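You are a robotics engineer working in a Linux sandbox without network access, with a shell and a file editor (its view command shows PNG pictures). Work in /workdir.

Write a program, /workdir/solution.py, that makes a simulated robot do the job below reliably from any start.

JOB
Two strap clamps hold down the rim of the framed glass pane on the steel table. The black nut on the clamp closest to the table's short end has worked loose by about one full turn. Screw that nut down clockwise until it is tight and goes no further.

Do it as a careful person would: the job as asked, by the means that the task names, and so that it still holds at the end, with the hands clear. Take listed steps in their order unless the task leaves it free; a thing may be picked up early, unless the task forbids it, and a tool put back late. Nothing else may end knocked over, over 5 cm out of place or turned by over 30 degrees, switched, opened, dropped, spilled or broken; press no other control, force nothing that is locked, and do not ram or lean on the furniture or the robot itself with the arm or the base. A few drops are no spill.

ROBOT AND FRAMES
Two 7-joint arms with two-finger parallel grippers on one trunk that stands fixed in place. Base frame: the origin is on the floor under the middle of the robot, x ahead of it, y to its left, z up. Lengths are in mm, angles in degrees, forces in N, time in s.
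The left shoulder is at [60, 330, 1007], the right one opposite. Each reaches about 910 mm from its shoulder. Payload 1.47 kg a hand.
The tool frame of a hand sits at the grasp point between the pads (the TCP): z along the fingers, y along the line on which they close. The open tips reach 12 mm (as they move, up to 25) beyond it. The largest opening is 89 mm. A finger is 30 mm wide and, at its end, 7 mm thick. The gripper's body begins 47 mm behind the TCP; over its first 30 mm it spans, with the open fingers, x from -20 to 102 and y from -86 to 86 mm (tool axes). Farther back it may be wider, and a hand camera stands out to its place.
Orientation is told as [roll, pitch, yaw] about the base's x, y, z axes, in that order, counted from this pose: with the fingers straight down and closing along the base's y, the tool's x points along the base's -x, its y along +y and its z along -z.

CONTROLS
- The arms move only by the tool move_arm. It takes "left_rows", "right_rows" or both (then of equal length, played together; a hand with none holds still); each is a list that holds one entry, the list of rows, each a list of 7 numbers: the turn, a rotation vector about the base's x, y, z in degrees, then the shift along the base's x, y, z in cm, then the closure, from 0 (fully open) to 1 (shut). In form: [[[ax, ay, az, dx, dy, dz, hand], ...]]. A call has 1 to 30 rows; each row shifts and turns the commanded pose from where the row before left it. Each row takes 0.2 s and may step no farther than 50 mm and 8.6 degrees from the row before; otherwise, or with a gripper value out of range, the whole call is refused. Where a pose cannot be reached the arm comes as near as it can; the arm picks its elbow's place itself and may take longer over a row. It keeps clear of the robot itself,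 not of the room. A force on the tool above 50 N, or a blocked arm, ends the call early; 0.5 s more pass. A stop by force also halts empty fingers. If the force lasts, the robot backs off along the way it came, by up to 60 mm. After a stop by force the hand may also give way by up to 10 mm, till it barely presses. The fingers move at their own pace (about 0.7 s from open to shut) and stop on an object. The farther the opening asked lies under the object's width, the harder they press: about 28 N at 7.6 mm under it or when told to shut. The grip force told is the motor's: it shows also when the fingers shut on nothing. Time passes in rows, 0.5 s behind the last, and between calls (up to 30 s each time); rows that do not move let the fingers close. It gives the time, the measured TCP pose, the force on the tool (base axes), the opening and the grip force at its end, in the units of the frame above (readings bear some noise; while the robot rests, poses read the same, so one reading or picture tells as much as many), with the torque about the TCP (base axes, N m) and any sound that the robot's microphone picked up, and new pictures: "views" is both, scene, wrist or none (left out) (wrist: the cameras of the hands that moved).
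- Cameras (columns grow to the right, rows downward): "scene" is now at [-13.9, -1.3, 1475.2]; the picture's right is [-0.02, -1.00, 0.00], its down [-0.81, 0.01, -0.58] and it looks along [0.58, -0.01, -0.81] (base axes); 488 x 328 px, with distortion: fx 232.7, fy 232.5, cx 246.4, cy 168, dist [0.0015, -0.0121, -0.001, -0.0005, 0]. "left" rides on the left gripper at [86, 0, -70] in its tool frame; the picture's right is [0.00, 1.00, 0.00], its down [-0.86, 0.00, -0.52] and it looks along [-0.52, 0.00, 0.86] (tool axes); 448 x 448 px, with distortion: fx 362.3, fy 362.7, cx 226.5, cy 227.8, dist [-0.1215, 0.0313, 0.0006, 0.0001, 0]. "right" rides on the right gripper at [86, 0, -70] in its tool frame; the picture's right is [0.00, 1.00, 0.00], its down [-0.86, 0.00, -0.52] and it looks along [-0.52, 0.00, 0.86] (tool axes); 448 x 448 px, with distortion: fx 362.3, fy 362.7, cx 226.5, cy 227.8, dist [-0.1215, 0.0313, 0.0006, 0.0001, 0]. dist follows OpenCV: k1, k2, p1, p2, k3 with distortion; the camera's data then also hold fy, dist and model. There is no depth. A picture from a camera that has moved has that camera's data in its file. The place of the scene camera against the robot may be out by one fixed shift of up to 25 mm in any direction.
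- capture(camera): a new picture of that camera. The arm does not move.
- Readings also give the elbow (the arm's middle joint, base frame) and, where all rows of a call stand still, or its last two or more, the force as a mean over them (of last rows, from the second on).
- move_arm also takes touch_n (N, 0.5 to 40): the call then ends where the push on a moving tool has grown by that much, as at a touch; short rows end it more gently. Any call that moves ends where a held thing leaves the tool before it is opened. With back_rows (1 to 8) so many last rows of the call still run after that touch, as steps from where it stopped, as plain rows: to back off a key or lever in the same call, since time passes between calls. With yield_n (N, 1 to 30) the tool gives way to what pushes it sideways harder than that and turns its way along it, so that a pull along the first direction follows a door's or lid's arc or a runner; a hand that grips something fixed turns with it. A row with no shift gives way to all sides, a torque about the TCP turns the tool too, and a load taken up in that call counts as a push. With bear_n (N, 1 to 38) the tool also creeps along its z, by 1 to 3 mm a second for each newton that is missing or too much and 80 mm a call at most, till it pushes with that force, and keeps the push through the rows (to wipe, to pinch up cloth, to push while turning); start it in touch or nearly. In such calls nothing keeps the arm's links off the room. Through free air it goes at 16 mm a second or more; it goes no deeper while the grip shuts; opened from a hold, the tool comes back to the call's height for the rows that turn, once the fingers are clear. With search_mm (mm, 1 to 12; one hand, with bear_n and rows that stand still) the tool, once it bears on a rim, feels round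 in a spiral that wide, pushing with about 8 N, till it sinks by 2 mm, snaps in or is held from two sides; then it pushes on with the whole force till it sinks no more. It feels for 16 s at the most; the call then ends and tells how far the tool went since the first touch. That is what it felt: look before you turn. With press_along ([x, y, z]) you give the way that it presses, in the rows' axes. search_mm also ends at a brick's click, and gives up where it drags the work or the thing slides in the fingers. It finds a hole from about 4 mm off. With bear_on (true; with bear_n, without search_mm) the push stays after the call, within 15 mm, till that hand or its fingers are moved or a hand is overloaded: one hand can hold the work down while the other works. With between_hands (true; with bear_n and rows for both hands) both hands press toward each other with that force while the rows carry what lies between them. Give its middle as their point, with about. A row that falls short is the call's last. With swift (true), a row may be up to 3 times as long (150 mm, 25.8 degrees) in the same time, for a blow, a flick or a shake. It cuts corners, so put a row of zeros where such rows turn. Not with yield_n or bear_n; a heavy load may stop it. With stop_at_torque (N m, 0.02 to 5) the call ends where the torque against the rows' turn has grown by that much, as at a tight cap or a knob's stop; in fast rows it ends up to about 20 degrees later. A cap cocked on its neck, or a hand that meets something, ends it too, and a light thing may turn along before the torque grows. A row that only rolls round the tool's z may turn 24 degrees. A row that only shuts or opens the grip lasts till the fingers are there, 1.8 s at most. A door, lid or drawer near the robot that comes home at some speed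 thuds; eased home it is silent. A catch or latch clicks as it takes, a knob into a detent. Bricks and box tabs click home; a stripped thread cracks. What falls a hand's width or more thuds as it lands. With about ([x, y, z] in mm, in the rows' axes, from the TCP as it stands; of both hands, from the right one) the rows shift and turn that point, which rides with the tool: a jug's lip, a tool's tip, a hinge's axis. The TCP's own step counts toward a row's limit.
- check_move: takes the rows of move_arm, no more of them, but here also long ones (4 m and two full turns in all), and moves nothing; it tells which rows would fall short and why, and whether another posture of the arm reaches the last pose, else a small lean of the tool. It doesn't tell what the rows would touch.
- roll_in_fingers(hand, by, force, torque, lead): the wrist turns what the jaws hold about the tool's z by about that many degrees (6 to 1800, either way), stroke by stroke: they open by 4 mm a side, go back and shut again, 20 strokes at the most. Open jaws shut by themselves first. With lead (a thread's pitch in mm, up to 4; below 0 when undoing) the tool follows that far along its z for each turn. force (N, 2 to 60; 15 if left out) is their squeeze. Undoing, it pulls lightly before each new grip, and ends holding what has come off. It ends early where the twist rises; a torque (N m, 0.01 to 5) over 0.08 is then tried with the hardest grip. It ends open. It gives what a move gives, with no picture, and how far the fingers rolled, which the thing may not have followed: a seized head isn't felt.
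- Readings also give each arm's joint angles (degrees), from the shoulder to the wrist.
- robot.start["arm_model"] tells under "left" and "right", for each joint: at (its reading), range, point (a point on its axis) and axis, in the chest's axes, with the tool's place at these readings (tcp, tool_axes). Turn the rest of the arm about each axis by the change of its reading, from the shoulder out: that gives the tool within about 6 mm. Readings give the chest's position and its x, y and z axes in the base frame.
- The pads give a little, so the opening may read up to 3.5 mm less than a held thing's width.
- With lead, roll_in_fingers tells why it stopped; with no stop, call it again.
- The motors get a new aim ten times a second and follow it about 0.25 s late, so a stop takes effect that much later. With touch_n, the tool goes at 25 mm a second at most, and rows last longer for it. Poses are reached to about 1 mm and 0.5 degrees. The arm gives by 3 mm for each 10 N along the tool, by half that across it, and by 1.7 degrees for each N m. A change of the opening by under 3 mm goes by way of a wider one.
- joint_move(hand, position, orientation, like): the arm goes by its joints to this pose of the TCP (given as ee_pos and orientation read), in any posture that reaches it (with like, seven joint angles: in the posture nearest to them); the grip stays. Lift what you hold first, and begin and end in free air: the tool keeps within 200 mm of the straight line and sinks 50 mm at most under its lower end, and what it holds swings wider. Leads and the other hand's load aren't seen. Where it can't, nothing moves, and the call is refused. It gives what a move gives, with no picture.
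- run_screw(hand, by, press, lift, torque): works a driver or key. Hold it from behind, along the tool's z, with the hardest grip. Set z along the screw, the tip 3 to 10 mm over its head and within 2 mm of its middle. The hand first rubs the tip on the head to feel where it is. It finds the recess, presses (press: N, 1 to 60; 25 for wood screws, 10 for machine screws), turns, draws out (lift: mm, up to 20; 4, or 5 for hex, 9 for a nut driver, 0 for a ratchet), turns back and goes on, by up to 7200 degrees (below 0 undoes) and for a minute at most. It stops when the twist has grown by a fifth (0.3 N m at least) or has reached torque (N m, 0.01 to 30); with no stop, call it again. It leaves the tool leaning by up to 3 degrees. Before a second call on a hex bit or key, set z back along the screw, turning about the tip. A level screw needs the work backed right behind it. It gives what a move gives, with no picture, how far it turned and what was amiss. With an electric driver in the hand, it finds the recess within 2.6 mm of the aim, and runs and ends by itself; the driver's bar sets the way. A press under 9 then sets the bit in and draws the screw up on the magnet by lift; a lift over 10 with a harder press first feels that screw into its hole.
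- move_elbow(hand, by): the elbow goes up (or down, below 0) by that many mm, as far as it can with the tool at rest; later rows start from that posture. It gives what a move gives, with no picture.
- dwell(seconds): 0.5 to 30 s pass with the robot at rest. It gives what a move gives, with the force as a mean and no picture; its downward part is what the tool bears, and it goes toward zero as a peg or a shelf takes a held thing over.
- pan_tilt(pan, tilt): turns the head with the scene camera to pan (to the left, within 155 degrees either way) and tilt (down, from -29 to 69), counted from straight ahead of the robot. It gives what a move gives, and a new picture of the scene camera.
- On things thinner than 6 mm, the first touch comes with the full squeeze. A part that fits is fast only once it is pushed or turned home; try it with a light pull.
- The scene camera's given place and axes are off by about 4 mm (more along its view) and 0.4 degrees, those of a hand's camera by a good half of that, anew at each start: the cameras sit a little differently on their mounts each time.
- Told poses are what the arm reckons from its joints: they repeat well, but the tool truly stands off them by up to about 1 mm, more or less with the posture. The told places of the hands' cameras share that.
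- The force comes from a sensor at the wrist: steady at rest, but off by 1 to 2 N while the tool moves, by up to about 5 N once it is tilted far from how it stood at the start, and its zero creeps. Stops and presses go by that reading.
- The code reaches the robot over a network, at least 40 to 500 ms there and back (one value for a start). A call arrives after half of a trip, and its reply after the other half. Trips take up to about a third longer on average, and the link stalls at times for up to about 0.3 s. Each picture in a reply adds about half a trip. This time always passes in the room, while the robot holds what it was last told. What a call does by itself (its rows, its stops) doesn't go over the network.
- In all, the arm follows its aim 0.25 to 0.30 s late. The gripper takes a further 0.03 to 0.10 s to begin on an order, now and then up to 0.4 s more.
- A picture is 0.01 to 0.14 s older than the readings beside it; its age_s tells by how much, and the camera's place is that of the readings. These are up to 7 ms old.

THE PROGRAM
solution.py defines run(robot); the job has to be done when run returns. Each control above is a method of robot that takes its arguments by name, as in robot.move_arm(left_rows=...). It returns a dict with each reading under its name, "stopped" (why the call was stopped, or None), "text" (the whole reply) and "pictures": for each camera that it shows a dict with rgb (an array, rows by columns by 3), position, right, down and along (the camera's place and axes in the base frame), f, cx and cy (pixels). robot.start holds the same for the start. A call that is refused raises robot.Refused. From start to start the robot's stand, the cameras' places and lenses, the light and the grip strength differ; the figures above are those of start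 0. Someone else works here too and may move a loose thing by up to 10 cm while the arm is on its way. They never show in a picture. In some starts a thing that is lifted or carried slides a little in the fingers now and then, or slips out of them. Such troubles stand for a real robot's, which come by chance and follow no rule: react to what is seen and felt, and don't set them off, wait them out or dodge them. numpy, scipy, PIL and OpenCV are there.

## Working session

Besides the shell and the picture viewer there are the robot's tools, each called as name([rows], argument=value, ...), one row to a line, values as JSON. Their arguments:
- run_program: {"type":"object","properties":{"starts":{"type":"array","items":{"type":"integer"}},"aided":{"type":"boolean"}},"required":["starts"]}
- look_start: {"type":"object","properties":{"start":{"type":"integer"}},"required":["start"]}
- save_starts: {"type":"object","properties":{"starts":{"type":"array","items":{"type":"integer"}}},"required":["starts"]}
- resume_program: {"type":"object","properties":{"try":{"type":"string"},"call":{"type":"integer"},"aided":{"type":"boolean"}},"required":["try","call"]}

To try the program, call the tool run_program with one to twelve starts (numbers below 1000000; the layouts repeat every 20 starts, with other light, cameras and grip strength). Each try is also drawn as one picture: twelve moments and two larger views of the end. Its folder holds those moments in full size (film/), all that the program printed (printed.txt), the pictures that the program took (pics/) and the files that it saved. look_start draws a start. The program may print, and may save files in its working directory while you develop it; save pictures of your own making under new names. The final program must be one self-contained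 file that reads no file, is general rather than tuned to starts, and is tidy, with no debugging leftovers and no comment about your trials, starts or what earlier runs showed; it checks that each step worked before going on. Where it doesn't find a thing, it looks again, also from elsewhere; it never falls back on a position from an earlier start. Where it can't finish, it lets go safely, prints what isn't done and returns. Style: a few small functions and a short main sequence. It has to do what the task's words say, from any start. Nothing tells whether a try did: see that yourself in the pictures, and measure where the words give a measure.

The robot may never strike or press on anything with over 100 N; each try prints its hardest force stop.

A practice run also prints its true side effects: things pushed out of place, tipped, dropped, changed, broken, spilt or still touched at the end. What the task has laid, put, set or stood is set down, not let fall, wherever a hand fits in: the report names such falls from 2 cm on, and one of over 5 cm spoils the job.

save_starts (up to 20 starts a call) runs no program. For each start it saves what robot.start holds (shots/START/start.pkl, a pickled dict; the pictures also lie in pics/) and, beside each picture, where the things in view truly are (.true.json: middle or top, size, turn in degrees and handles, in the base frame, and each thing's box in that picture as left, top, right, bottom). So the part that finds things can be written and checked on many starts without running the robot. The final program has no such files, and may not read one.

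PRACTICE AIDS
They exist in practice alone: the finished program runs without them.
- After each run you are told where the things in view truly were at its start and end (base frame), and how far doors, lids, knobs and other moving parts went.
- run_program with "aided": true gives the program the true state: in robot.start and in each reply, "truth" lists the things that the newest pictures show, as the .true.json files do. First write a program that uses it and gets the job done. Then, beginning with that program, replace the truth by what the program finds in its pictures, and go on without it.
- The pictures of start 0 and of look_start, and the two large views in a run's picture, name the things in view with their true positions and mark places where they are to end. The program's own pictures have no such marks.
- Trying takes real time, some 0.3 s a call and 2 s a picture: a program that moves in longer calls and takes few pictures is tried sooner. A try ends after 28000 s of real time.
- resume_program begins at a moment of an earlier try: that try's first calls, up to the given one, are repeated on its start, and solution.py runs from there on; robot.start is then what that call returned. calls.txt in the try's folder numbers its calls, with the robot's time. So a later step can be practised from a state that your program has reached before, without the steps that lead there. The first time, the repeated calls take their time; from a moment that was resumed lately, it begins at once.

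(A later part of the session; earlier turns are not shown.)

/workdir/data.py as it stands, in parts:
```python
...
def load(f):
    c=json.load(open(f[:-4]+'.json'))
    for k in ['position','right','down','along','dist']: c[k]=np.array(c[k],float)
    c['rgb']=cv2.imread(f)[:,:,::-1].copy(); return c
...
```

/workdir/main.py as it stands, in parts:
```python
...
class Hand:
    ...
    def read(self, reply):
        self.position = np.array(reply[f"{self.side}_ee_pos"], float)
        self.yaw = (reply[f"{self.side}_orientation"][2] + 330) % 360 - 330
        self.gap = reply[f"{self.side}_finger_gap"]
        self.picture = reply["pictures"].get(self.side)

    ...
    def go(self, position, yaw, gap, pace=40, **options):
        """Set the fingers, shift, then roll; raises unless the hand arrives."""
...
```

run_program(starts=[4,7], aided=true)

```text
start 4: the program ran to its end; ended at 126 s after 33 calls; force stops 0; side effects: none; picture: runs/010_start4/film.png
truly, at the start (base frame, mm): outer clamp nut middle [543.0, 3.0, 857.0], turned to 210.0 degrees (shut -150.0, open 720.0); pack one catch middle [496.0, 299.0, 918.0], turned to -0.0 degrees (shut 0.0, open 9.0); drill head rocker switch middle [568.0, 277.0, 930.0], turned to -12.0 degrees (shut -12.0, open 12.0); drill head speed dial middle [570.0, 324.0, 936.0], turned to -45.0 degrees (shut -45.0, open 45.0); drill battery middle [494.0, 299.0, 862.0], turned 92.0 degrees; steel step block middle [448.0, 3.0, 842.0], turned -90.0 degrees; steel clamp strap middle [525.0, 3.0, 836.0], turned -90.0 degrees; outer clamp washer middle [543.0, 3.0, 849.0], slid to 1.1 (shut -1.0, open 6.0); stop screw middle [543.0, 104.0, 797.0], turned 90.0 degrees; drill tool head middle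 [660.0, 319.0, 890.0], turned 92.0 degrees; stop screw middle [644.0, 155.0, 797.0], turned 90.0 degrees; wooden block middle [595.0, 8.0, 817.0], turned 90.0 degrees
truly, at the end (base frame, mm): outer clamp nut middle [543.0, 3.0, 857.0], turned to 210.0 degrees (shut -150.0, open 720.0); outer clamp washer middle [543.0, 3.0, 849.0], slid to 1.1 (shut -1.0, open 6.0); steel clamp strap middle [525.0, 3.0, 836.0], turned -90.0 degrees; pack one catch middle [496.0, 299.0, 918.0], turned to -0.0 degrees (shut 0.0, open 9.0); wooden block middle [595.0, 8.0, 817.0], turned 90.0 degrees; drill head speed dial middle [570.0, 324.0, 936.0], turned to -45.0 degrees (shut -45.0, open 45.0); drill head rocker switch middle [568.0, 277.0, 930.0], turned to -12.0 degrees (shut -12.0, open 12.0); steel step block middle [448.0, 3.0, 842.0], turned -90.0 degrees; framed glass pane middle [702.0, -4.0, 805.0], turned 90.0 degrees; drill battery middle [494.0, 299.0, 862.0], turned 92.0 degrees; stop screw middle [543.0, 104.0, 797.0], turned 90.0 degrees; wooden block middle [810.0, 12.0, 817.0], turned 90.0 degrees; stop screw middle [644.0, 155.0, 797.0], turned 90.0 degrees; inner clamp nut middle [898.0, 3.0, 856.0], turned to -141.4 degrees (shut -150.0, open 720.0); inner clamp washer middle [898.0, 3.0, 847.0], slid to -0.7 (shut -1.0, open 6.0); steel clamp strap middle [881.0, 3.0, 836.0], turned 90.0 degrees
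truly, parts that move: outer clamp nut turns from -150 (shut) to 720 (open) degrees: 210 at the start, 210 to 210 on the way, 210 at the end; pack one catch turns from 0 (shut) to 9 (open) degrees: -0 at the start, -0 to -0 on the way, -0 at the end; drill head rocker switch turns from -12 (shut) to 12 (open) degrees: -12 at the start, -12 to -12 on the way, -12 at the end; drill head speed dial turns from -45 (shut) to 45 (open) degrees: -45 at the start, -45 to -45 on the way, -45 at the end; outer clamp washer slides from -1 (shut) to 6 (open) mm: 1.1 at the start, 1.1 to 1.1 on the way, 1.1 at the end; inner clamp nut turns from -150 (shut) to 720 (open) degrees: -141.4 at the start, -141.4 to -141.4 on the way, -141.4 at the end; inner clamp washer slides from -1 (shut) to 6 (open) mm: -0.7 at the start, -0.7 to -0.7 on the way, -0.7 at the end

start 7: the program ran to its end; ended at 117 s after 30 calls; force stops 0; side effects: none; picture: runs/010_start7/film.png
truly, at the start (base frame, mm): outer clamp nut middle [643.0, 3.0, 857.0], turned to 210.0 degrees (shut -150.0, open 720.0); pack one catch middle [596.0, 299.0, 918.0], turned to -0.0 degrees (shut 0.0, open 9.0); drill battery middle [594.0, 299.0, 862.0], turned 92.0 degrees; steel step block middle [548.0, 3.0, 842.0], turned -90.0 degrees; drill head rocker switch middle [668.0, 277.0, 930.0], turned to -12.0 degrees (shut -12.0, open 12.0); steel clamp strap middle [625.0, 3.0, 836.0], turned -90.0 degrees; outer clamp washer middle [643.0, 3.0, 849.0], slid to 1.1 (shut -1.0, open 6.0); stop screw middle [643.0, 104.0, 797.0], turned 90.0 degrees; wooden block middle [695.0, 8.0, 817.0], turned 90.0 degrees; drill tool head middle [760.0, 320.0, 890.0], turned 92.0 degrees;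 stop screw middle [744.0, 155.0, 797.0], turned 90.0 degrees
truly, at the end (base frame, mm): outer clamp nut middle [643.0, 3.0, 857.0], turned to 210.0 degrees (shut -150.0, open 720.0); outer clamp washer middle [643.0, 3.0, 849.0], slid to 1.1 (shut -1.0, open 6.0); steel clamp strap middle [625.0, 3.0, 836.0], turned -90.0 degrees; steel step block middle [548.0, 3.0, 842.0], turned -90.0 degrees; wooden block middle [695.0, 8.0, 817.0], turned 90.0 degrees; pack one catch middle [596.0, 299.0, 918.0], turned to -0.0 degrees (shut 0.0, open 9.0); stop screw middle [643.0, 104.0, 797.0], turned 90.0 degrees; framed glass pane middle [802.0, -4.0, 805.0], turned 90.0 degrees; drill head speed dial middle [670.0, 324.0, 936.0], turned to -45.0 degrees (shut -45.0, open 45.0); drill battery middle [594.0, 299.0, 862.0], turned 92.0 degrees; drill head rocker switch middle [668.0, 277.0, 930.0], turned to -12.0 degrees (shut -12.0, open 12.0); stop screw middle [744.0, 155.0, 797.0], turned 90.0 degrees; wooden block middle [910.0, 12.0, 817.0], turned 90.0 degrees
truly, parts that move: outer clamp nut turns from -150 (shut) to 720 (open) degrees: 210 at the start, 210 to 210 on the way, 210 at the end; pack one catch turns from 0 (shut) to 9 (open) degrees: -0 at the start, -0 to -0 on the way, -0 at the end; drill head rocker switch turns from -12 (shut) to 12 (open) degrees: -12 at the start, -12 to -12 on the way, -12 at the end; outer clamp washer slides from -1 (shut) to 6 (open) mm: 1.1 at the start, 1.1 to 1.1 on the way, 1.1 at the end; drill head speed dial turns from -45 (shut) to 45 (open) degrees: -45 at the start, -45 to -45 on the way, -45 at the end
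Step failed: the right hand did not reach [ 544.   20. 1085.]: it fell short
```

```bash
cd /workdir; for d in runs/010_*; do echo $d; cat $d/printed.txt; cat $d/log.txt; done
```

```text
runs/010_start4
LOOKOUT (500, -160, 1080)
spot [550.3   9.5 850. ] [0.38, 0.42, 0.52, 0.63, 0.62, 0.47, 0.42, 0.36, 0.3]
refine [545.4   2.7 862.6] [0.57, 0.6, 0.66, 0.71]
refine [542.5   1.9 867. ] [0.68, 0.65, 0.73, 0.62, 0.6, 0.68]
True True
LOOKOUT (470, 90, 1080)
spot [ 5.524e+02 -8.000e-01  8.500e+02] [0.41, 0.47, 0.59, 0.64, 0.62, 0.47, 0.36, 0.36, 0.31]
refine [545.6   2.5 862.6] [0.61, 0.63, 0.7, 0.74]
refine [542.6   1.8 867.4] [0.7, 0.65, 0.75, 0.63, 0.56, 0.7]
True True
LOOKOUT (380, -100, 1080)
spot [ 5.393e+02 -7.000e-01  8.700e+02] [0.41, 0.45, 0.53, 0.58, 0.58, 0.39, 0.38, 0.39, 0.33]
refine [544.9   2.5 863.4] [0.68, 0.65, 0.69, 0.7]
refine [542.3   2.1 867.5] [0.69, 0.67, 0.77, 0.63, 0.56, 0.69]
True True
LOOKOUT (590, -80, 1080)
spot [547.5   8.1 850. ] [0.41, 0.38, 0.55, 0.57, 0.56, 0.47, 0.45, 0.43, 0.44]
refine [545.5   2.3 863.3] [0.57, 0.61, 0.68, 0.7]
refine [542.4   2.1 867.5] [0.71, 0.68, 0.73, 0.64, 0.61, 0.68]
True True
runs/010_start7
Step failed: the right hand did not reach [ 544.   20. 1085.]: it fell short
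LOOKOUT (500, -160, 1080)
spot [643.   -2.4 870. ] [0.41, 0.47, 0.51, 0.54, 0.62, 0.46, 0.4, 0.34, 0.37]
refine [6.460e+02 8.000e-01 8.661e+02] [0.65, 0.66, 0.67, 0.69]
refine [642.4   2.5 871.1] [0.67, 0.63, 0.74, 0.59, 0.55, 0.67]
True True
LOOKOUT (470, 90, 1080)
spot [640.8   2.9 870. ] [0.44, 0.51, 0.56, 0.59, 0.59, 0.42, 0.41, 0.38, 0.33]
refine [646.4   0.9 864.5] [0.64, 0.65, 0.67, 0.68]
refine [642.5   2.7 870.7] [0.68, 0.65, 0.73, 0.64, 0.54, 0.65]
True True
LOOKOUT (380, -100, 1080)
spot [643.5  -3.5 870. ] [0.39, 0.42, 0.43, 0.57, 0.59, 0.48, 0.4, 0.4, 0.41]
refine [644.5   0.9 867.6] [0.65, 0.66, 0.67, 0.7]
refine [642.7   2.4 871.2] [0.68, 0.63, 0.74, 0.61, 0.55, 0.67]
True True
LOOKOUT (590, -80, 1080)
spot [6.444e+02 3.000e-01 8.700e+02] [0.39, 0.44, 0.56, 0.63, 0.65, 0.49, 0.4, 0.37, 0.36]
refine FAILED None
False True
```

```bash
cd /workdir; for f in $(ls runs/010_start7/pics/*right.json | tail -9); do python3 -c "
import json,sys,numpy as np
c=json.load(open('$f')); print('$f'[-14:], 'TCP about', (np.array(c['position'])+[86,0,-70]).round(1), c['along'])"; done; tail -6 runs/010_start7/calls.txt
```

```text
026_right.json TCP about [ 379.9  -99.8 1081.2] [0.5182, -0.0009, -0.8553]
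027_right.json TCP about [ 544.1  -94.8 1086. ] [0.5173, 0.0006, -0.8558]
029_right.json TCP about [ 543.3   16.6 1085.2] [0.5191, 0.0006, -0.8547]
030_right.json TCP about [655.7  43.4 918.6] [0.4474, -0.2593, -0.8559]
032_right.json TCP about [805.2  42.4 917.8] [-0.4492, -0.2566, -0.8558]
033_right.json TCP about [731.1 -85.4 918.7] [-0.0015, 0.5173, -0.8558]
038_right.json TCP about [ 589.9  -81.3 1081. ] [0.5173, 0.0013, -0.8558]
039_right.json TCP about [ 544.3  -89.8 1085.1] [0.5205, -0.0051, -0.8539]
041_right.json TCP about [ 544.9    9.1 1085.8] [0.5157, -0.004, -0.8567]
25 99.8 s move_arm
26 102.8 s move_arm
27 110.2 s move_arm
28 112.2 s move_arm
29 114.4 s move_arm
30 116.3 s move_arm
```

View /workdir/runs/010_start7/film.png

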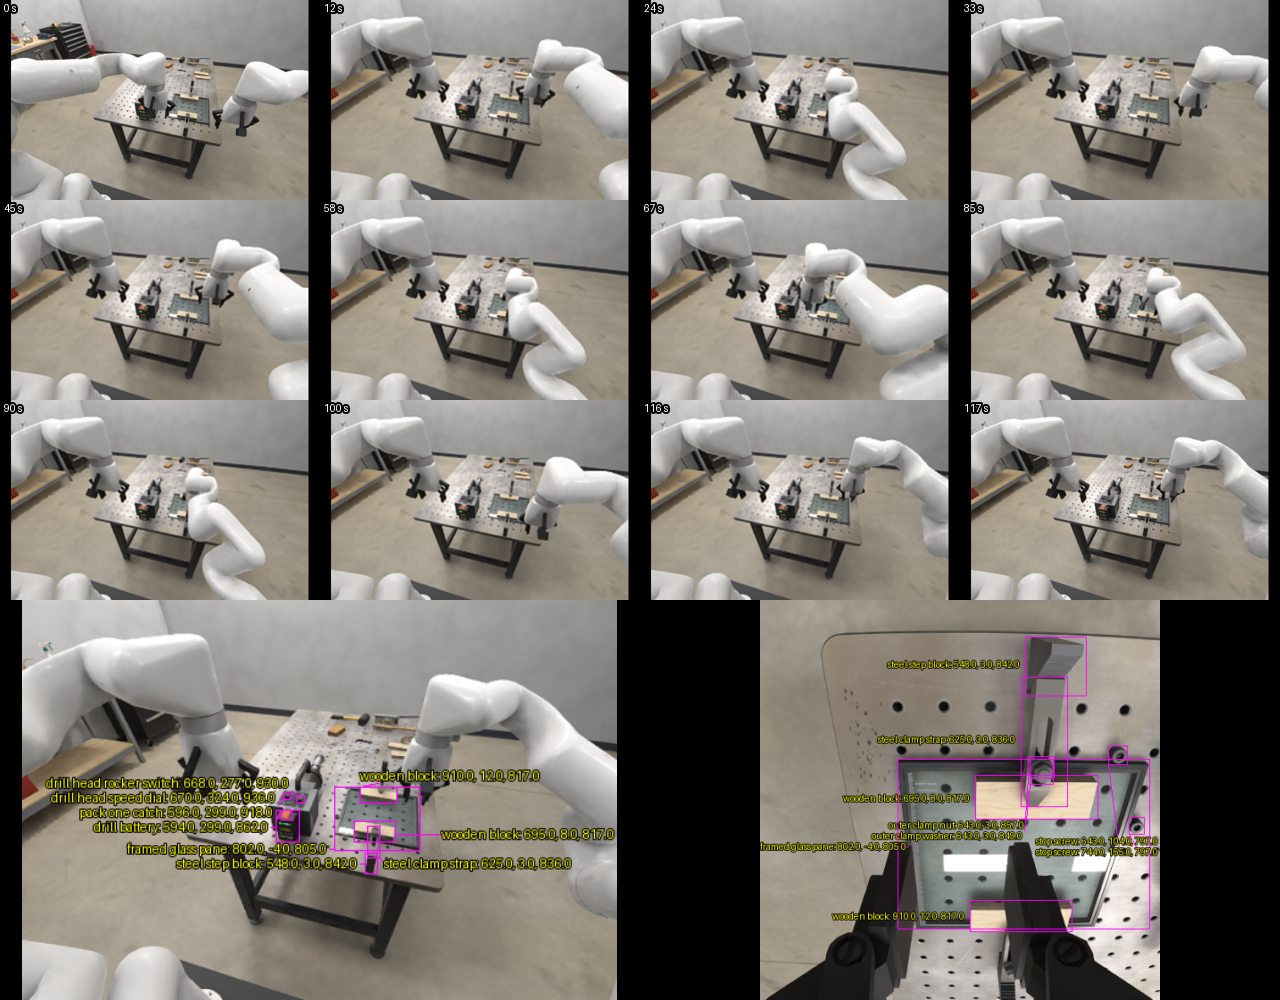

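```bash
cd /workdir && cat main.py && cat dbg.txt && ls runs | tail -20
```

```text
"""Screw down the loose nut of the strap clamp at the table's short end, with the fingers.

The right hand's camera finds the clamp and the nut by their outlines. The fingers feel the
stud's height, run the nut down until it seats, and tighten it until it is seen to turn no more.
"""
import cv2
import numpy as np
from scipy.ndimage import gaussian_filter

UP = np.array([0.0, 0.0, 1.0])
STILL = [0.0] * 6
FULL_GAP = 89.0
CLEAR_GAP = 36.0        # the fingers pass the nut's corners freely
TIP_REACH = 24.5        # of the shut fingers, beyond the TCP
GRIP_DEPTH = 12.5       # of the finger tips, under the stud's top: just clear of the nut's flange
HOVER = 35.0            # over the gripping height, between strokes
SEAT_TORQUE = 0.22      # N m
NO_ADVANCE = 3.5        # degrees a stroke
NUT_FLATS = 18.8

LEFT_REST = (380, 330, 1160)
LOOKOUTS = [(480, -20, 1080), (500, -160, 1080), (470, 90, 1080), (380, -100, 1080), (590, -80, 1080)]
STUD_HEIGHTS = range(790, 951, 20)
# Offsets from the stud's top, with yaws. Views spread evenly round it cancel the camera's mounting error.
CLAMP_VIEWS = [((-100, -90, 215), 0), ((-100, 20, 215), 0)]
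NUT_VIEWS = [((0, 0, 50), -30), ((0, 0, 50), -150), ((0, 0, 50), -270)]
HOVER_YAW = -50


def arc(radius, start=0, end=360, sides=36):
    return radius * np.exp(1j * np.radians(np.linspace(start, end, sides + 1)))


# A shape is a list of level outlines about the stud's top:
# (height, corners as x + iy, whether only the side towards the camera shows).
HEXAGON = arc(NUT_FLATS / np.sqrt(3), sides=6)
STUD, WASHER = (0.0, arc(6.35), False), (-18.0, arc(13.2), True)
NUT = [STUD, WASHER, (-4.5, HEXAGON, False), (-13.5, HEXAGON, True), (-15.0, arc(11.7), True)]
CLAMP = [STUD, WASHER,
         (-20.0, np.array([30 + 13.4j, -90.5 + 13.4j, -90.5 - 13.4j, 30 - 13.4j]), False),  # strap
         (-20.0, np.r_[-14 + 7j, arc(7, 90, 270, 12) - 47.5, -14 - 7j], False),  # slot behind the nut
         (-20.0, arc(7, -60, 60, 8) + 14.8, False),  # slot ahead of the nut
         (-26.0, np.array([33 - 13.4j, 53 - 6j]), False),  # nose
         (-26.0, np.array([33 + 13.4j, 53 + 6j]), False),
         (-30.0, np.array([53 - 6j, 53 + 6j]), False)]
NUT_TURNS = np.arange(0, 60, 3)
# The robot faces the short end and both straps point at the pane,
# so the clamp at that end is the one whose nose points away from the robot.
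CLAMP_TURNS = np.arange(-25, 26, 5)
MIN_CLAMP_FIT, MIN_NUT_FIT = 0.5, 0.35


class Unfinished(Exception):
    """A step did not work."""


class Hand:
    """One arm, fingers pointing down, with its latest readings."""

    def __init__(self, robot, side):
        self.robot, self.side = robot, side
        self.read(robot.start)

    def read(self, reply):
        self.position = np.array(reply[f"{self.side}_ee_pos"], float)
        self.yaw = (reply[f"{self.side}_orientation"][2] + 330) % 360 - 330
        self.gap = reply[f"{self.side}_finger_gap"]
        self.picture = reply["pictures"].get(self.side)

    def play(self, steps, gap, **options):
        """Run the steps with the fingers set to gap; returns why the move stopped, or None."""
        rows = [[*map(float, step), 1 - gap / FULL_GAP] for step in steps]
        reply = self.robot.move_arm(**{f"{self.side}_rows": [rows]}, **options)
        self.read(reply)
        return reply["stopped"]

    def go(self, position, yaw, gap, pace=40, **options):
        """Set the fingers, shift, then roll; raises unless the hand arrives."""
        shift, roll = position - self.position, yaw - self.yaw
        shifts, rolls = int(np.linalg.norm(shift) / pace) + 1, int(abs(roll) / 20) + 1
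        steps = [[0, 0, 0, *shift / shifts / 10]] * shifts + [[0, 0, roll / rolls, 0, 0, 0]] * rolls
        stopped = self.play([STILL] + steps + [STILL], gap, **options)
        if stopped or np.linalg.norm(position - self.position) > 4 or abs(yaw - self.yaw) > 4:
            raise Unfinished(f"the {self.side} hand did not reach {np.round(position)}: {stopped or 'it fell short'}")

    def look(self, position, yaw, gap=FULL_GAP):
        self.go(position, yaw, gap, views="wrist")
        return self.picture


def project(picture, points):
    """Pixels of base-frame points; those far out of view come to lie outside the picture."""
    seen = (points - picture["position"]) @ np.array([picture["right"], picture["down"], picture["along"]]).T
    x, y = seen[..., 0] / seen[..., 2], seen[..., 1] / seen[..., 2]
    k1, k2, p1, p2, k3 = picture["dist"]
    r2 = x * x + y * y
    radial = 1 + r2 * (k1 + r2 * (k2 + r2 * k3))
    column = picture["cx"] + picture["f"] * (x * radial + 2 * p1 * x * y + p2 * (r2 + 2 * x * x))
    row = picture["cy"] + picture["fy"] * (y * radial + 2 * p2 * x * y + p1 * (r2 + 2 * y * y))
    in_view = (seen[..., 2] > 0) & (r2 < 1.5)
    return np.where(in_view[..., None], np.dstack([column, row]), -99).astype(np.float32)


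def edge_map(picture, centre, cells, cell):
    """Edges on the level plane through centre, as doubled normal angles so that their polarity drops out."""
    x, y = np.mgrid[-cells:cells + 1, -cells:cells + 1] * cell
    grey = np.log(picture["rgb"].mean(axis=2) + 10).astype(np.float32)
    plan = cv2.remap(grey, project(picture, centre + np.dstack([x, y, 0 * x])), None,
                     cv2.INTER_CUBIC, borderValue=np.nan)
    pixel = np.linalg.norm(centre - picture["position"]) / picture["f"] / cell
    blur = max(0.7, 0.9 * pixel)
    slope = gaussian_filter(plan, blur, order=(1, 0)) + 1j * gaussian_filter(plan, blur, order=(0, 1))
    slope = np.nan_to_num(slope) * pixel
    edges = np.exp(2j * np.angle(slope)) * abs(slope) / (abs(slope) + 0.01)
    return np.dstack([edges.real, edges.imag]).astype(np.float32)


def stencil(outline, facing, cells, cell):
    """An outline drawn like an edge map, with unit weight; with facing, only the sides that face that way."""
    drawn, length = np.zeros((2 * cells + 1, 2 * cells + 1), complex), 0
    for a, b in zip(outline[:-1], outline[1:]):
        normal = -1j * (b - a) / abs(b - a)
        if facing is None or (normal / facing).real > 0:
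            count = int(2 * abs(b - a) / cell) + 1
            points = np.rint((a + (b - a) * (np.arange(count) + 0.5) / count) / cell) + cells * (1 + 1j)
            np.add.at(drawn, (points.real.astype(int), points.imag.astype(int)), normal ** 2 * abs(b - a) / count)
            length += abs(b - a)
    return (np.dstack([drawn.real, drawn.imag]) / length).astype(np.float32)


def match(picture, shape, turns, guess, reach, cell):
    """Search for a shape at the height of guess; returns the best fit for each turn, and the best place."""
    size, span = int(max(abs(outline).max() for _, outline, _ in shape) / cell) + 2, int(reach / cell)
    towards_camera = complex(*(picture["position"] - guess)[:2])
    fits = 0
    for height in {part[0] for part in shape}:
        edges = edge_map(picture, guess + height * UP, span + size, cell)
        stencils = [sum(stencil(outline * np.exp(1j * turn), towards_camera if one_side else None, size, cell)
                        for level, outline, one_side in shape if level == height) for turn in np.radians(turns)]
        fits = fits + np.array([cv2.matchTemplate(edges, drawn, cv2.TM_CCORR) for drawn in stencils]) / len(shape)
    _, i, j = np.unravel_index(fits.argmax(), fits.shape)
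    return fits.max(axis=(1, 2)), guess + [(i - span) * cell, (j - span) * cell, 0]


def triangulate(eyes, points):
    """The point nearest to the rays from the eyes through the points, and by how much they miss it."""
    rays = [(point - eye) / np.linalg.norm(point - eye) for eye, point in zip(eyes, points)]
    across = [np.eye(3) - np.outer(ray, ray) for ray in rays]
    point = np.linalg.solve(sum(across), sum(a @ eye for a, eye in zip(across, eyes)))
    return point, max(np.linalg.norm(a @ (point - eye)) for a, eye in zip(across, eyes))


def spot_clamp(picture):
    """The rough place of the stud's top from one picture, trying all likely heights."""
    eye, along = picture["position"], picture["along"]
    found = [match(picture, CLAMP, CLAMP_TURNS, eye + along * (height - eye[2]) / along[2], 200, 1.4)
             for height in STUD_HEIGHTS]
    fits, stud = max(found, key=lambda result: result[0].max())
    if fits.max() < MIN_CLAMP_FIT:
        raise Unfinished("the clamp is not in view")
    return stud


def refine(hand, stud, views, shape, turns, min_fit, reach, cell):
    """A better place of the stud's top, from several views that have to agree."""
    pictures = [hand.look(stud + offset, yaw) for offset, yaw in views]
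    for scale in (1, 0.5):
        found = [match(picture, shape, turns, stud, reach * scale, cell * scale) for picture in pictures]
        stud, miss = triangulate([picture["position"] for picture in pictures], [place for _, place in found])
    if miss > 6 or min(fits.max() for fits, _ in found) < min_fit:
        raise Unfinished("a closer look does not confirm the nut's place")
    return stud


def find_stud(hand, lookout):
    stud = spot_clamp(hand.look(lookout, 0))
    stud = refine(hand, stud, CLAMP_VIEWS, CLAMP, CLAMP_TURNS, MIN_CLAMP_FIT, reach=30, cell=1.0)
    return refine(hand, stud, NUT_VIEWS, NUT, NUT_TURNS, MIN_NUT_FIT, reach=14, cell=0.5)


def feel_grip_place(hand, stud):
    """Touch the stud's top with shut fingers; returns the TCP's place for gripping the hexagon."""
    hand.go(stud + (TIP_REACH + 14) * UP, HOVER_YAW, 0, pace=10)
    touched = hand.play([[0, 0, 0, 0, 0, -0.2]] * 13, 0, touch_n=4)
    contact = np.array([stud[0], stud[1], hand.position[2]])
    if not touched or abs(contact[2] - TIP_REACH - stud[2]) > 10:
        raise Unfinished("the stud was not felt where it was seen")
    hand.go(contact + 10 * UP, HOVER_YAW, 0)
    return contact - GRIP_DEPTH * UP


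def nut_angle(hand, stud, grip):
    """Let go, rise and look; returns the hexagon's turn in degrees (modulo 60, anticlockwise)."""
    picture = hand.look(grip + HOVER * UP, HOVER_YAW, CLEAR_GAP)
    fits, _ = match(picture, NUT, NUT_TURNS, stud, 6, 0.2)
    if fits.max() < MIN_NUT_FIT:
        raise Unfinished("the nut is no longer seen")
    peak = np.maximum(fits - (fits.max() + fits.min()) / 2, 0)
    return np.degrees(np.angle(peak @ np.exp(6j * np.radians(NUT_TURNS)))) / 6


def stroke(hand, grip, angle, pace, rows, **options):
    """Grip two flats and turn clockwise; returns why the turn stopped early, or None."""
    yaw = (angle + 20) % 60 - 80
    hand.go(grip + HOVER * UP, yaw, CLEAR_GAP)
    hand.go(grip, yaw, CLEAR_GAP, pace=5, touch_n=8)
    hand.play([STILL] * 2, 0)
    if abs(hand.gap - NUT_FLATS) > 3.5:
        raise Unfinished(f"the fingers closed to {hand.gap} mm, not on the nut's flats")
    return hand.play([[0, 0, -pace, 0, 0, 0]] * rows, 0, **options)


def run_down(hand, stud, grip):
    """Turn the loose nut until the wrist feels it seat."""
    for _ in range(6):
        stopped = stroke(hand, grip, nut_angle(hand, stud, grip), 12, 15, stop_at_torque=SEAT_TORQUE)
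        if stopped and "torque" in stopped:
            return
    raise Unfinished("the nut does not seat")


def tighten(hand, stud, grip):
    """Turn firmly, letting the fingers slip, until three whole strokes in a row leave the nut where it was."""
    angle, stalled = nut_angle(hand, stud, grip), 0
    for _ in range(20):
        stopped = stroke(hand, grip, angle, 22, 7)
        before, angle = angle, nut_angle(hand, stud, grip)
        advance = (before - angle + 30) % 60 - 30
        stalled = stalled + 1 if abs(advance) < NO_ADVANCE and not stopped else 0
        if stalled == 3:
            return
    raise Unfinished("the nut keeps moving")


def attempt(robot, step):
    """Run a step; returns whether it worked, and prints why if not."""
    try:
        step()
        return True
    except (Unfinished, robot.Refused) as problem:
        print(f"Step failed: {problem}")
        return False


def screw_down(hand, lookout):
    stud = find_stud(hand, lookout)
    grip = feel_grip_place(hand, stud)
    run_down(hand, stud, grip)
    tighten(hand, stud, grip)


def withdraw(hand, lookout):
    """Let go, rise straight off the work, and return to the lookout."""
    hand.go(hand.position + np.clip(lookout[2] - hand.position[2], 0, 60) * UP, hand.yaw, CLEAR_GAP)
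    hand.go(lookout, 0, CLEAR_GAP)


def run(robot):
    left, right = Hand(robot, "left"), Hand(robot, "right")
    attempt(robot, lambda: left.go(LEFT_REST, left.yaw, FULL_GAP))
    for lookout in LOOKOUTS:
        tight = attempt(robot, lambda: screw_down(right, lookout))
        clear = attempt(robot, lambda: withdraw(right, lookout))
        if tight or not clear:
            break
    print("The nut is tight and goes no further." if tight else "Not done: the nut is not known to be tight.")
    if not clear:
        print("Not done: the hand could not be drawn fully clear.")


# ---- development logging only ----
import time as _t
_play, _match, _refine, _angle, _feel, _spot = Hand.play, match, refine, nut_angle, feel_grip_place, spot_clamp
_last = {}
def _truth(reply):
    t = reply.get("truth")
    if t:
        t = t["things"] if isinstance(t, dict) else t
        for o in t:
            if o["name"] == "outer clamp nut": _last["now"] = o["now"]
_read = Hand.read
def _rd(self, reply):
    _read(self, reply); _truth(reply); _last["r"] = reply
Hand.read = _rd
_log = open("log.txt", "w")
def _p(*a): print(*a, file=_log, flush=True)
def _pl(self, steps, gap, **o):
    s = _play(self, steps, gap, **o); r = _last["r"]
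    if s or gap == 0: _p("play t", r["clock"], "p", self.position, "yaw", round(self.yaw, 1), "gap", self.gap, "gf", r["right_grasp_force"], "F", r["right_ft_force"], "Mz", r["right_moment"][2], "true", _last.get("now"), (s or "")[:110])
    return s
Hand.play = _pl
def match(*a):
    f, p = _match(*a); _last.setdefault("fits", []).append(round(float(f.max()), 2)); return f, p
def _fits():
    return _last.pop("fits", None)
def spot_clamp(p):
    try:
        s = _spot(p); _p("spot", s.round(1), _fits()); return s
    except Unfinished:
        _p("spot FAILED", _fits()); raise
def refine(*a, **k):
    try:
        s = _refine(*a, **k); _p("refine", s.round(1), _fits()); return s
    except Unfinished:
        _p("refine FAILED", _fits()); raise
def nut_angle(*a):
    s = _angle(*a); _p("angle", round(s, 1), _fits(), "true", _last.get("now"), "err", None if "now" not in _last else round((s - _last["now"] + 210 + 30) % 60 - 30, 1)); return s
002_start0
003_start0
004_start0
005_start0
006_start0
007_start0
007_start1
007_start2
007_start3
007_start5
007_start6
007_start7
007_start8
008_start17
009_start17
009_start5
010_start4
010_start7
```

```bash
cd /workdir && python3 - <<'E'
s=open('main.py').read()
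s=s.replace('''    def go(self, position, yaw, gap, pace=40, **options):
        """Set the fingers, shift, then roll; raises unless the hand arrives."""''','''    def go(self, position, yaw, gap, pace=40, slack=4, **options):
        """Set the fingers, shift, then roll; raises unless the hand arrives within slack (mm and degrees)."""''')
s=s.replace("np.linalg.norm(position - self.position) > 4 or abs(yaw - self.yaw) > 4:","np.linalg.norm(position - self.position) > slack or abs(yaw - self.yaw) > slack:")
s=s.replace('''        self.go(position, yaw, gap, views="wrist")
''','''        """A picture from about there; it carries the camera's real place."""
        self.go(position, yaw, gap, slack=30, views="wrist")
''')
s=s.replace("CLAMP_VIEWS = [((-100, -90, 215), 0), ((-100, 20, 215), 0)]","CLAMP_VIEWS = [((-110, -100, 215), 0), ((-110, 10, 215), 0)]")
open('main.py','w').write(s)
E
cat main.py dbg.txt > solution.py; python3 -c "import ast;ast.parse(open('solution.py').read())"; grep -n "slack" main.py
```

```text
77:    def go(self, position, yaw, gap, pace=40, slack=4, **options):
78:        """Set the fingers, shift, then roll; raises unless the hand arrives within slack (mm and degrees)."""
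83:        if stopped or np.linalg.norm(position - self.position) > slack or abs(yaw - self.yaw) > slack:
88:        self.go(position, yaw, gap, slack=30, views="wrist")
```

run_program(starts=[109,110,111,112])

```text
start 109: the program ran to its end; ended at 140 s after 53 calls; force stops 0; side effects: none; picture: runs/011_start109/film.png
truly, at the start (base frame, mm): outer clamp nut middle [593.0, -48.0, 857.0], turned to 210.0 degrees (shut -150.0, open 720.0); pack one catch middle [546.0, 249.0, 918.0], turned to -0.0 degrees (shut 0.0, open 9.0); steel step block middle [498.0, -48.0, 842.0], turned -90.0 degrees; drill head rocker switch middle [619.0, 227.0, 930.0], turned to -12.0 degrees (shut -12.0, open 12.0); drill battery middle [544.0, 249.0, 862.0], turned 91.0 degrees; drill head speed dial middle [621.0, 274.0, 936.0], turned to -45.0 degrees (shut -45.0, open 45.0); steel clamp strap middle [575.0, -48.0, 836.0], turned -90.0 degrees; outer clamp washer middle [593.0, -48.0, 849.0], slid to 1.1 (shut -1.0, open 6.0); stop screw middle [593.0, 54.0, 797.0], turned 90.0 degrees; wooden block middle [645.0, -43.0, 817.0], turned 90.0 degrees
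truly, at the end (base frame, mm): outer clamp nut middle [593.0, -48.0, 856.0], turned to -150.3 degrees (shut -150.0, open 720.0); steel step block middle [498.0, -48.0, 842.0], turned -90.0 degrees; steel clamp strap middle [575.0, -48.0, 836.0], turned -90.0 degrees; outer clamp washer middle [593.0, -48.0, 847.0], slid to -0.8 (shut -1.0, open 6.0); pack one catch middle [546.0, 249.0, 918.0], turned to -0.0 degrees (shut 0.0, open 9.0); stop screw middle [593.0, 54.0, 797.0], turned 90.0 degrees; wooden block middle [645.0, -43.0, 817.0], turned 90.0 degrees; drill head rocker switch middle [619.0, 227.0, 930.0], turned to -12.0 degrees (shut -12.0, open 12.0); drill head speed dial middle [621.0, 274.0, 936.0], turned to -45.0 degrees (shut -45.0, open 45.0); drill battery middle [544.0, 249.0, 862.0], turned 91.0 degrees; stop screw middle [694.0, 105.0, 797.0], turned 90.0 degrees; framed glass pane middle [752.0, -55.0, 805.0], turned 90.0 degrees; drill tool head middle [710.0, 269.0, 890.0], turned 92.0 degrees
truly, parts that move: outer clamp nut turns from -150 (shut) to 720 (open) degrees: 210 at the start, -150.4 to 210 on the way, -150.3 at the end; pack one catch turns from 0 (shut) to 9 (open) degrees: -0 at the start, -0 to -0 on the way, -0 at the end; drill head rocker switch turns from -12 (shut) to 12 (open) degrees: -12 at the start, -12 to -12 on the way, -12 at the end; drill head speed dial turns from -45 (shut) to 45 (open) degrees: -45 at the start, -45 to -45 on the way, -45 at the end; outer clamp washer slides from -1 (shut) to 6 (open) mm: 1.1 at the start, -0.8 to 1.1 on the way, -0.8 at the end; inner clamp nut turns from -150 (shut) to 720 (open) degrees: -141.4 at the start, -141.4 to -140.5 on the way, -140.5 at the end
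The nut is tight and goes no further.

start 110: the program ran to its end; ended at 163 s after 63 calls; force stops 0; side effects: none; picture: runs/011_start110/film.png
truly, at the start (base frame, mm): outer clamp nut middle [593.0, 3.0, 857.0], turned to 210.0 degrees (shut -150.0, open 720.0); pack one catch middle [546.0, 299.0, 918.0], turned to -0.0 degrees (shut 0.0, open 9.0); steel step block middle [498.0, 3.0, 842.0], turned -90.0 degrees; drill head rocker switch middle [618.0, 277.0, 930.0], turned to -12.0 degrees (shut -12.0, open 12.0); steel clamp strap middle [575.0, 3.0, 836.0], turned -90.0 degrees; drill battery middle [544.0, 299.0, 862.0], turned 92.0 degrees; outer clamp washer middle [593.0, 3.0, 849.0], slid to 1.1 (shut -1.0, open 6.0); stop screw middle [593.0, 104.0, 797.0], turned 90.0 degrees; wooden block middle [645.0, 8.0, 817.0], turned 90.0 degrees
truly, at the end (base frame, mm): outer clamp nut middle [593.0, 3.0, 856.0], turned to -164.0 degrees (shut -150.0, open 720.0); steel step block middle [498.0, 3.0, 842.0], turned -90.0 degrees; steel clamp strap middle [575.0, 3.0, 836.0], turned -90.0 degrees; outer clamp washer middle [593.0, 3.0, 847.0], slid to -0.8 (shut -1.0, open 6.0); pack one catch middle [546.0, 299.0, 918.0], turned to -0.0 degrees (shut 0.0, open 9.0); wooden block middle [645.0, 8.0, 817.0], turned 90.0 degrees; stop screw middle [593.0, 104.0, 797.0], turned 90.0 degrees; drill head speed dial middle [620.0, 324.0, 936.0], turned to -45.0 degrees (shut -45.0, open 45.0); drill head rocker switch middle [618.0, 277.0, 930.0], turned to -12.0 degrees (shut -12.0, open 12.0); drill battery middle [544.0, 299.0, 862.0], turned 92.0 degrees; framed glass pane middle [752.0, -4.0, 805.0], turned 90.0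 degrees; stop screw middle [694.0, 155.0, 797.0], turned 90.0 degrees; drill tool head middle [710.0, 319.0, 890.0], turned 92.0 degrees
truly, parts that move: outer clamp nut turns from -150 (shut) to 720 (open) degrees: 210 at the start, -164 to 210 on the way, -164 at the end; pack one catch turns from 0 (shut) to 9 (open) degrees: -0 at the start, -0 to -0 on the way, -0 at the end; drill head rocker switch turns from -12 (shut) to 12 (open) degrees: -12 at the start, -12 to -12 on the way, -12 at the end; outer clamp washer slides from -1 (shut) to 6 (open) mm: 1.1 at the start, -0.8 to 1.1 on the way, -0.8 at the end; inner clamp nut turns from -150 (shut) to 720 (open) degrees: -141.4 at the start, -141.4 to -140.3 on the way, -140.3 at the end; inner clamp washer slides from -1 (shut) to 6 (open) mm: -0.7 at the start, -0.7 to -0.7 on the way, -0.7 at the end; drill head speed dial turns from -45 (shut) to 45 (open) degrees: -45 at the start, -45 to -45 on the way, -45 at the end
The nut is tight and goes no further.

start 111: the program ran to its end; ended at 99 s after 38 calls; force stops 0; side effects: none; picture: runs/011_start111/film.png
truly, at the start (base frame, mm): outer clamp nut middle [643.0, 2.0, 857.0], turned to 210.0 degrees (shut -150.0, open 720.0); pack one catch middle [596.0, 299.0, 918.0], turned to -0.0 degrees (shut 0.0, open 9.0); drill head rocker switch middle [669.0, 277.0, 930.0], turned to -12.0 degrees (shut -12.0, open 12.0); drill battery middle [594.0, 299.0, 862.0], turned 91.0 degrees; drill head speed dial middle [671.0, 324.0, 936.0], turned to -45.0 degrees (shut -45.0, open 45.0); steel step block middle [548.0, 2.0, 842.0], turned -90.0 degrees; stop screw middle [643.0, 104.0, 797.0], turned 90.0 degrees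; drill tool head middle [760.0, 319.0, 890.0], turned 92.0 degrees; steel clamp strap middle [625.0, 2.0, 836.0], turned -90.0 degrees; outer clamp washer middle [643.0, 2.0, 849.0], slid to 1.1 (shut -1.0, open 6.0); stop screw middle [744.0, 155.0, 797.0], turned 90.0 degrees; wooden block middle [695.0, 7.0, 817.0], turned 90.0 degrees
truly, at the end (base frame, mm): outer clamp nut middle [643.0, 2.0, 856.0], turned to -154.6 degrees (shut -150.0, open 720.0); steel step block middle [548.0, 2.0, 842.0], turned -90.0 degrees; steel clamp strap middle [625.0, 2.0, 836.0], turned -90.0 degrees; outer clamp washer middle [643.0, 2.0, 847.0], slid to -0.8 (shut -1.0, open 6.0); pack one catch middle [596.0, 299.0, 918.0], turned to -0.0 degrees (shut 0.0, open 9.0); wooden block middle [695.0, 7.0, 817.0], turned 90.0 degrees; stop screw middle [643.0, 104.0, 797.0], turned 90.0 degrees; drill head speed dial middle [671.0, 324.0, 936.0], turned to -45.0 degrees (shut -45.0, open 45.0); drill battery middle [594.0, 299.0, 862.0], turned 91.0 degrees; drill head rocker switch middle [669.0, 277.0, 930.0], turned to -12.0 degrees (shut -12.0, open 12.0); stop screw middle [744.0, 155.0, 797.0], turned 90.0 degrees; framed glass pane middle [802.0, -5.0, 805.0], turned 90.0 degrees
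truly, parts that move: outer clamp nut turns from -150 (shut) to 720 (open) degrees: 210 at the start, -154.6 to 210.2 on the way, -154.6 at the end; pack one catch turns from 0 (shut) to 9 (open) degrees: -0 at the start, -0 to -0 on the way, -0 at the end; drill head rocker switch turns from -12 (shut) to 12 (open) degrees: -12 at the start, -12 to -12 on the way, -12 at the end; drill head speed dial turns from -45 (shut) to 45 (open) degrees: -45 at the start, -45 to -45 on the way, -45 at the end; outer clamp washer slides from -1 (shut) to 6 (open) mm: 1.1 at the start, -0.8 to 1.1 on the way, -0.8 at the end; inner clamp nut turns from -150 (shut) to 720 (open) degrees: -141.4 at the start, -141.4 to -140.9 on the way, -140.9 at the end
The nut is tight and goes no further.

start 112: the program ran to its end; ended at 170 s after 68 calls; force stops 0; side effects: none; picture: runs/011_start112/film.png
truly, at the start (base frame, mm): outer clamp nut middle [593.0, -47.0, 857.0], turned to 210.0 degrees (shut -150.0, open 720.0); pack one catch middle [546.0, 249.0, 918.0], turned to -0.0 degrees (shut 0.0, open 9.0); drill battery middle [544.0, 249.0, 862.0], turned 92.0 degrees; drill head rocker switch middle [618.0, 227.0, 930.0], turned to -12.0 degrees (shut -12.0, open 12.0); steel step block middle [498.0, -47.0, 842.0], turned -90.0 degrees; drill head speed dial middle [620.0, 274.0, 936.0], turned to -45.0 degrees (shut -45.0, open 45.0); steel clamp strap middle [575.0, -47.0, 836.0], turned -90.0 degrees; outer clamp washer middle [593.0, -47.0, 849.0], slid to 1.1 (shut -1.0, open 6.0); stop screw middle [593.0, 54.0, 797.0], turned 90.0 degrees; wooden block middle [645.0, -42.0, 817.0], turned 90.0 degrees; drill tool head middle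 [710.0, 269.0, 890.0], turned 92.0 degrees; stop screw middle [694.0, 105.0, 797.0], turned 90.0 degrees
truly, at the end (base frame, mm): outer clamp nut middle [593.0, -47.0, 856.0], turned to -164.3 degrees (shut -150.0, open 720.0); steel step block middle [498.0, -47.0, 842.0], turned -90.0 degrees; steel clamp strap middle [575.0, -47.0, 836.0], turned -90.0 degrees; outer clamp washer middle [593.0, -47.0, 847.0], slid to -0.8 (shut -1.0, open 6.0); pack one catch middle [546.0, 249.0, 918.0], turned to -0.0 degrees (shut 0.0, open 9.0); stop screw middle [593.0, 54.0, 797.0], turned 90.0 degrees; wooden block middle [645.0, -42.0, 817.0], turned 90.0 degrees; drill head rocker switch middle [618.0, 227.0, 930.0], turned to -12.0 degrees (shut -12.0, open 12.0); drill head speed dial middle [620.0, 274.0, 936.0], turned to -45.0 degrees (shut -45.0, open 45.0); drill battery middle [544.0, 249.0, 862.0], turned 92.0 degrees; stop screw middle [694.0, 105.0, 797.0], turned 90.0 degrees; framed glass pane middle [752.0, -54.0, 805.0], turned 90.0 degrees; drill tool head middle [710.0, 269.0, 890.0], turned 92.0 degrees
truly, parts that move: outer clamp nut turns from -150 (shut) to 720 (open) degrees: 210 at the start, -164.3 to 210 on the way, -164.3 at the end; pack one catch turns from 0 (shut) to 9 (open) degrees: -0 at the start, -0 to -0 on the way, -0 at the end; drill head rocker switch turns from -12 (shut) to 12 (open) degrees: -12 at the start, -12 to -12 on the way, -12 at the end; drill head speed dial turns from -45 (shut) to 45 (open) degrees: -45 at the start, -45 to -45 on the way, -45 at the end; outer clamp washer slides from -1 (shut) to 6 (open) mm: 1.1 at the start, -0.8 to 1.1 on the way, -0.8 at the end; inner clamp nut turns from -150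 (shut) to 720 (open) degrees: -141.4 at the start, -141.4 to -140.2 on the way, -140.2 at the end
The nut is tight and goes no further.
```

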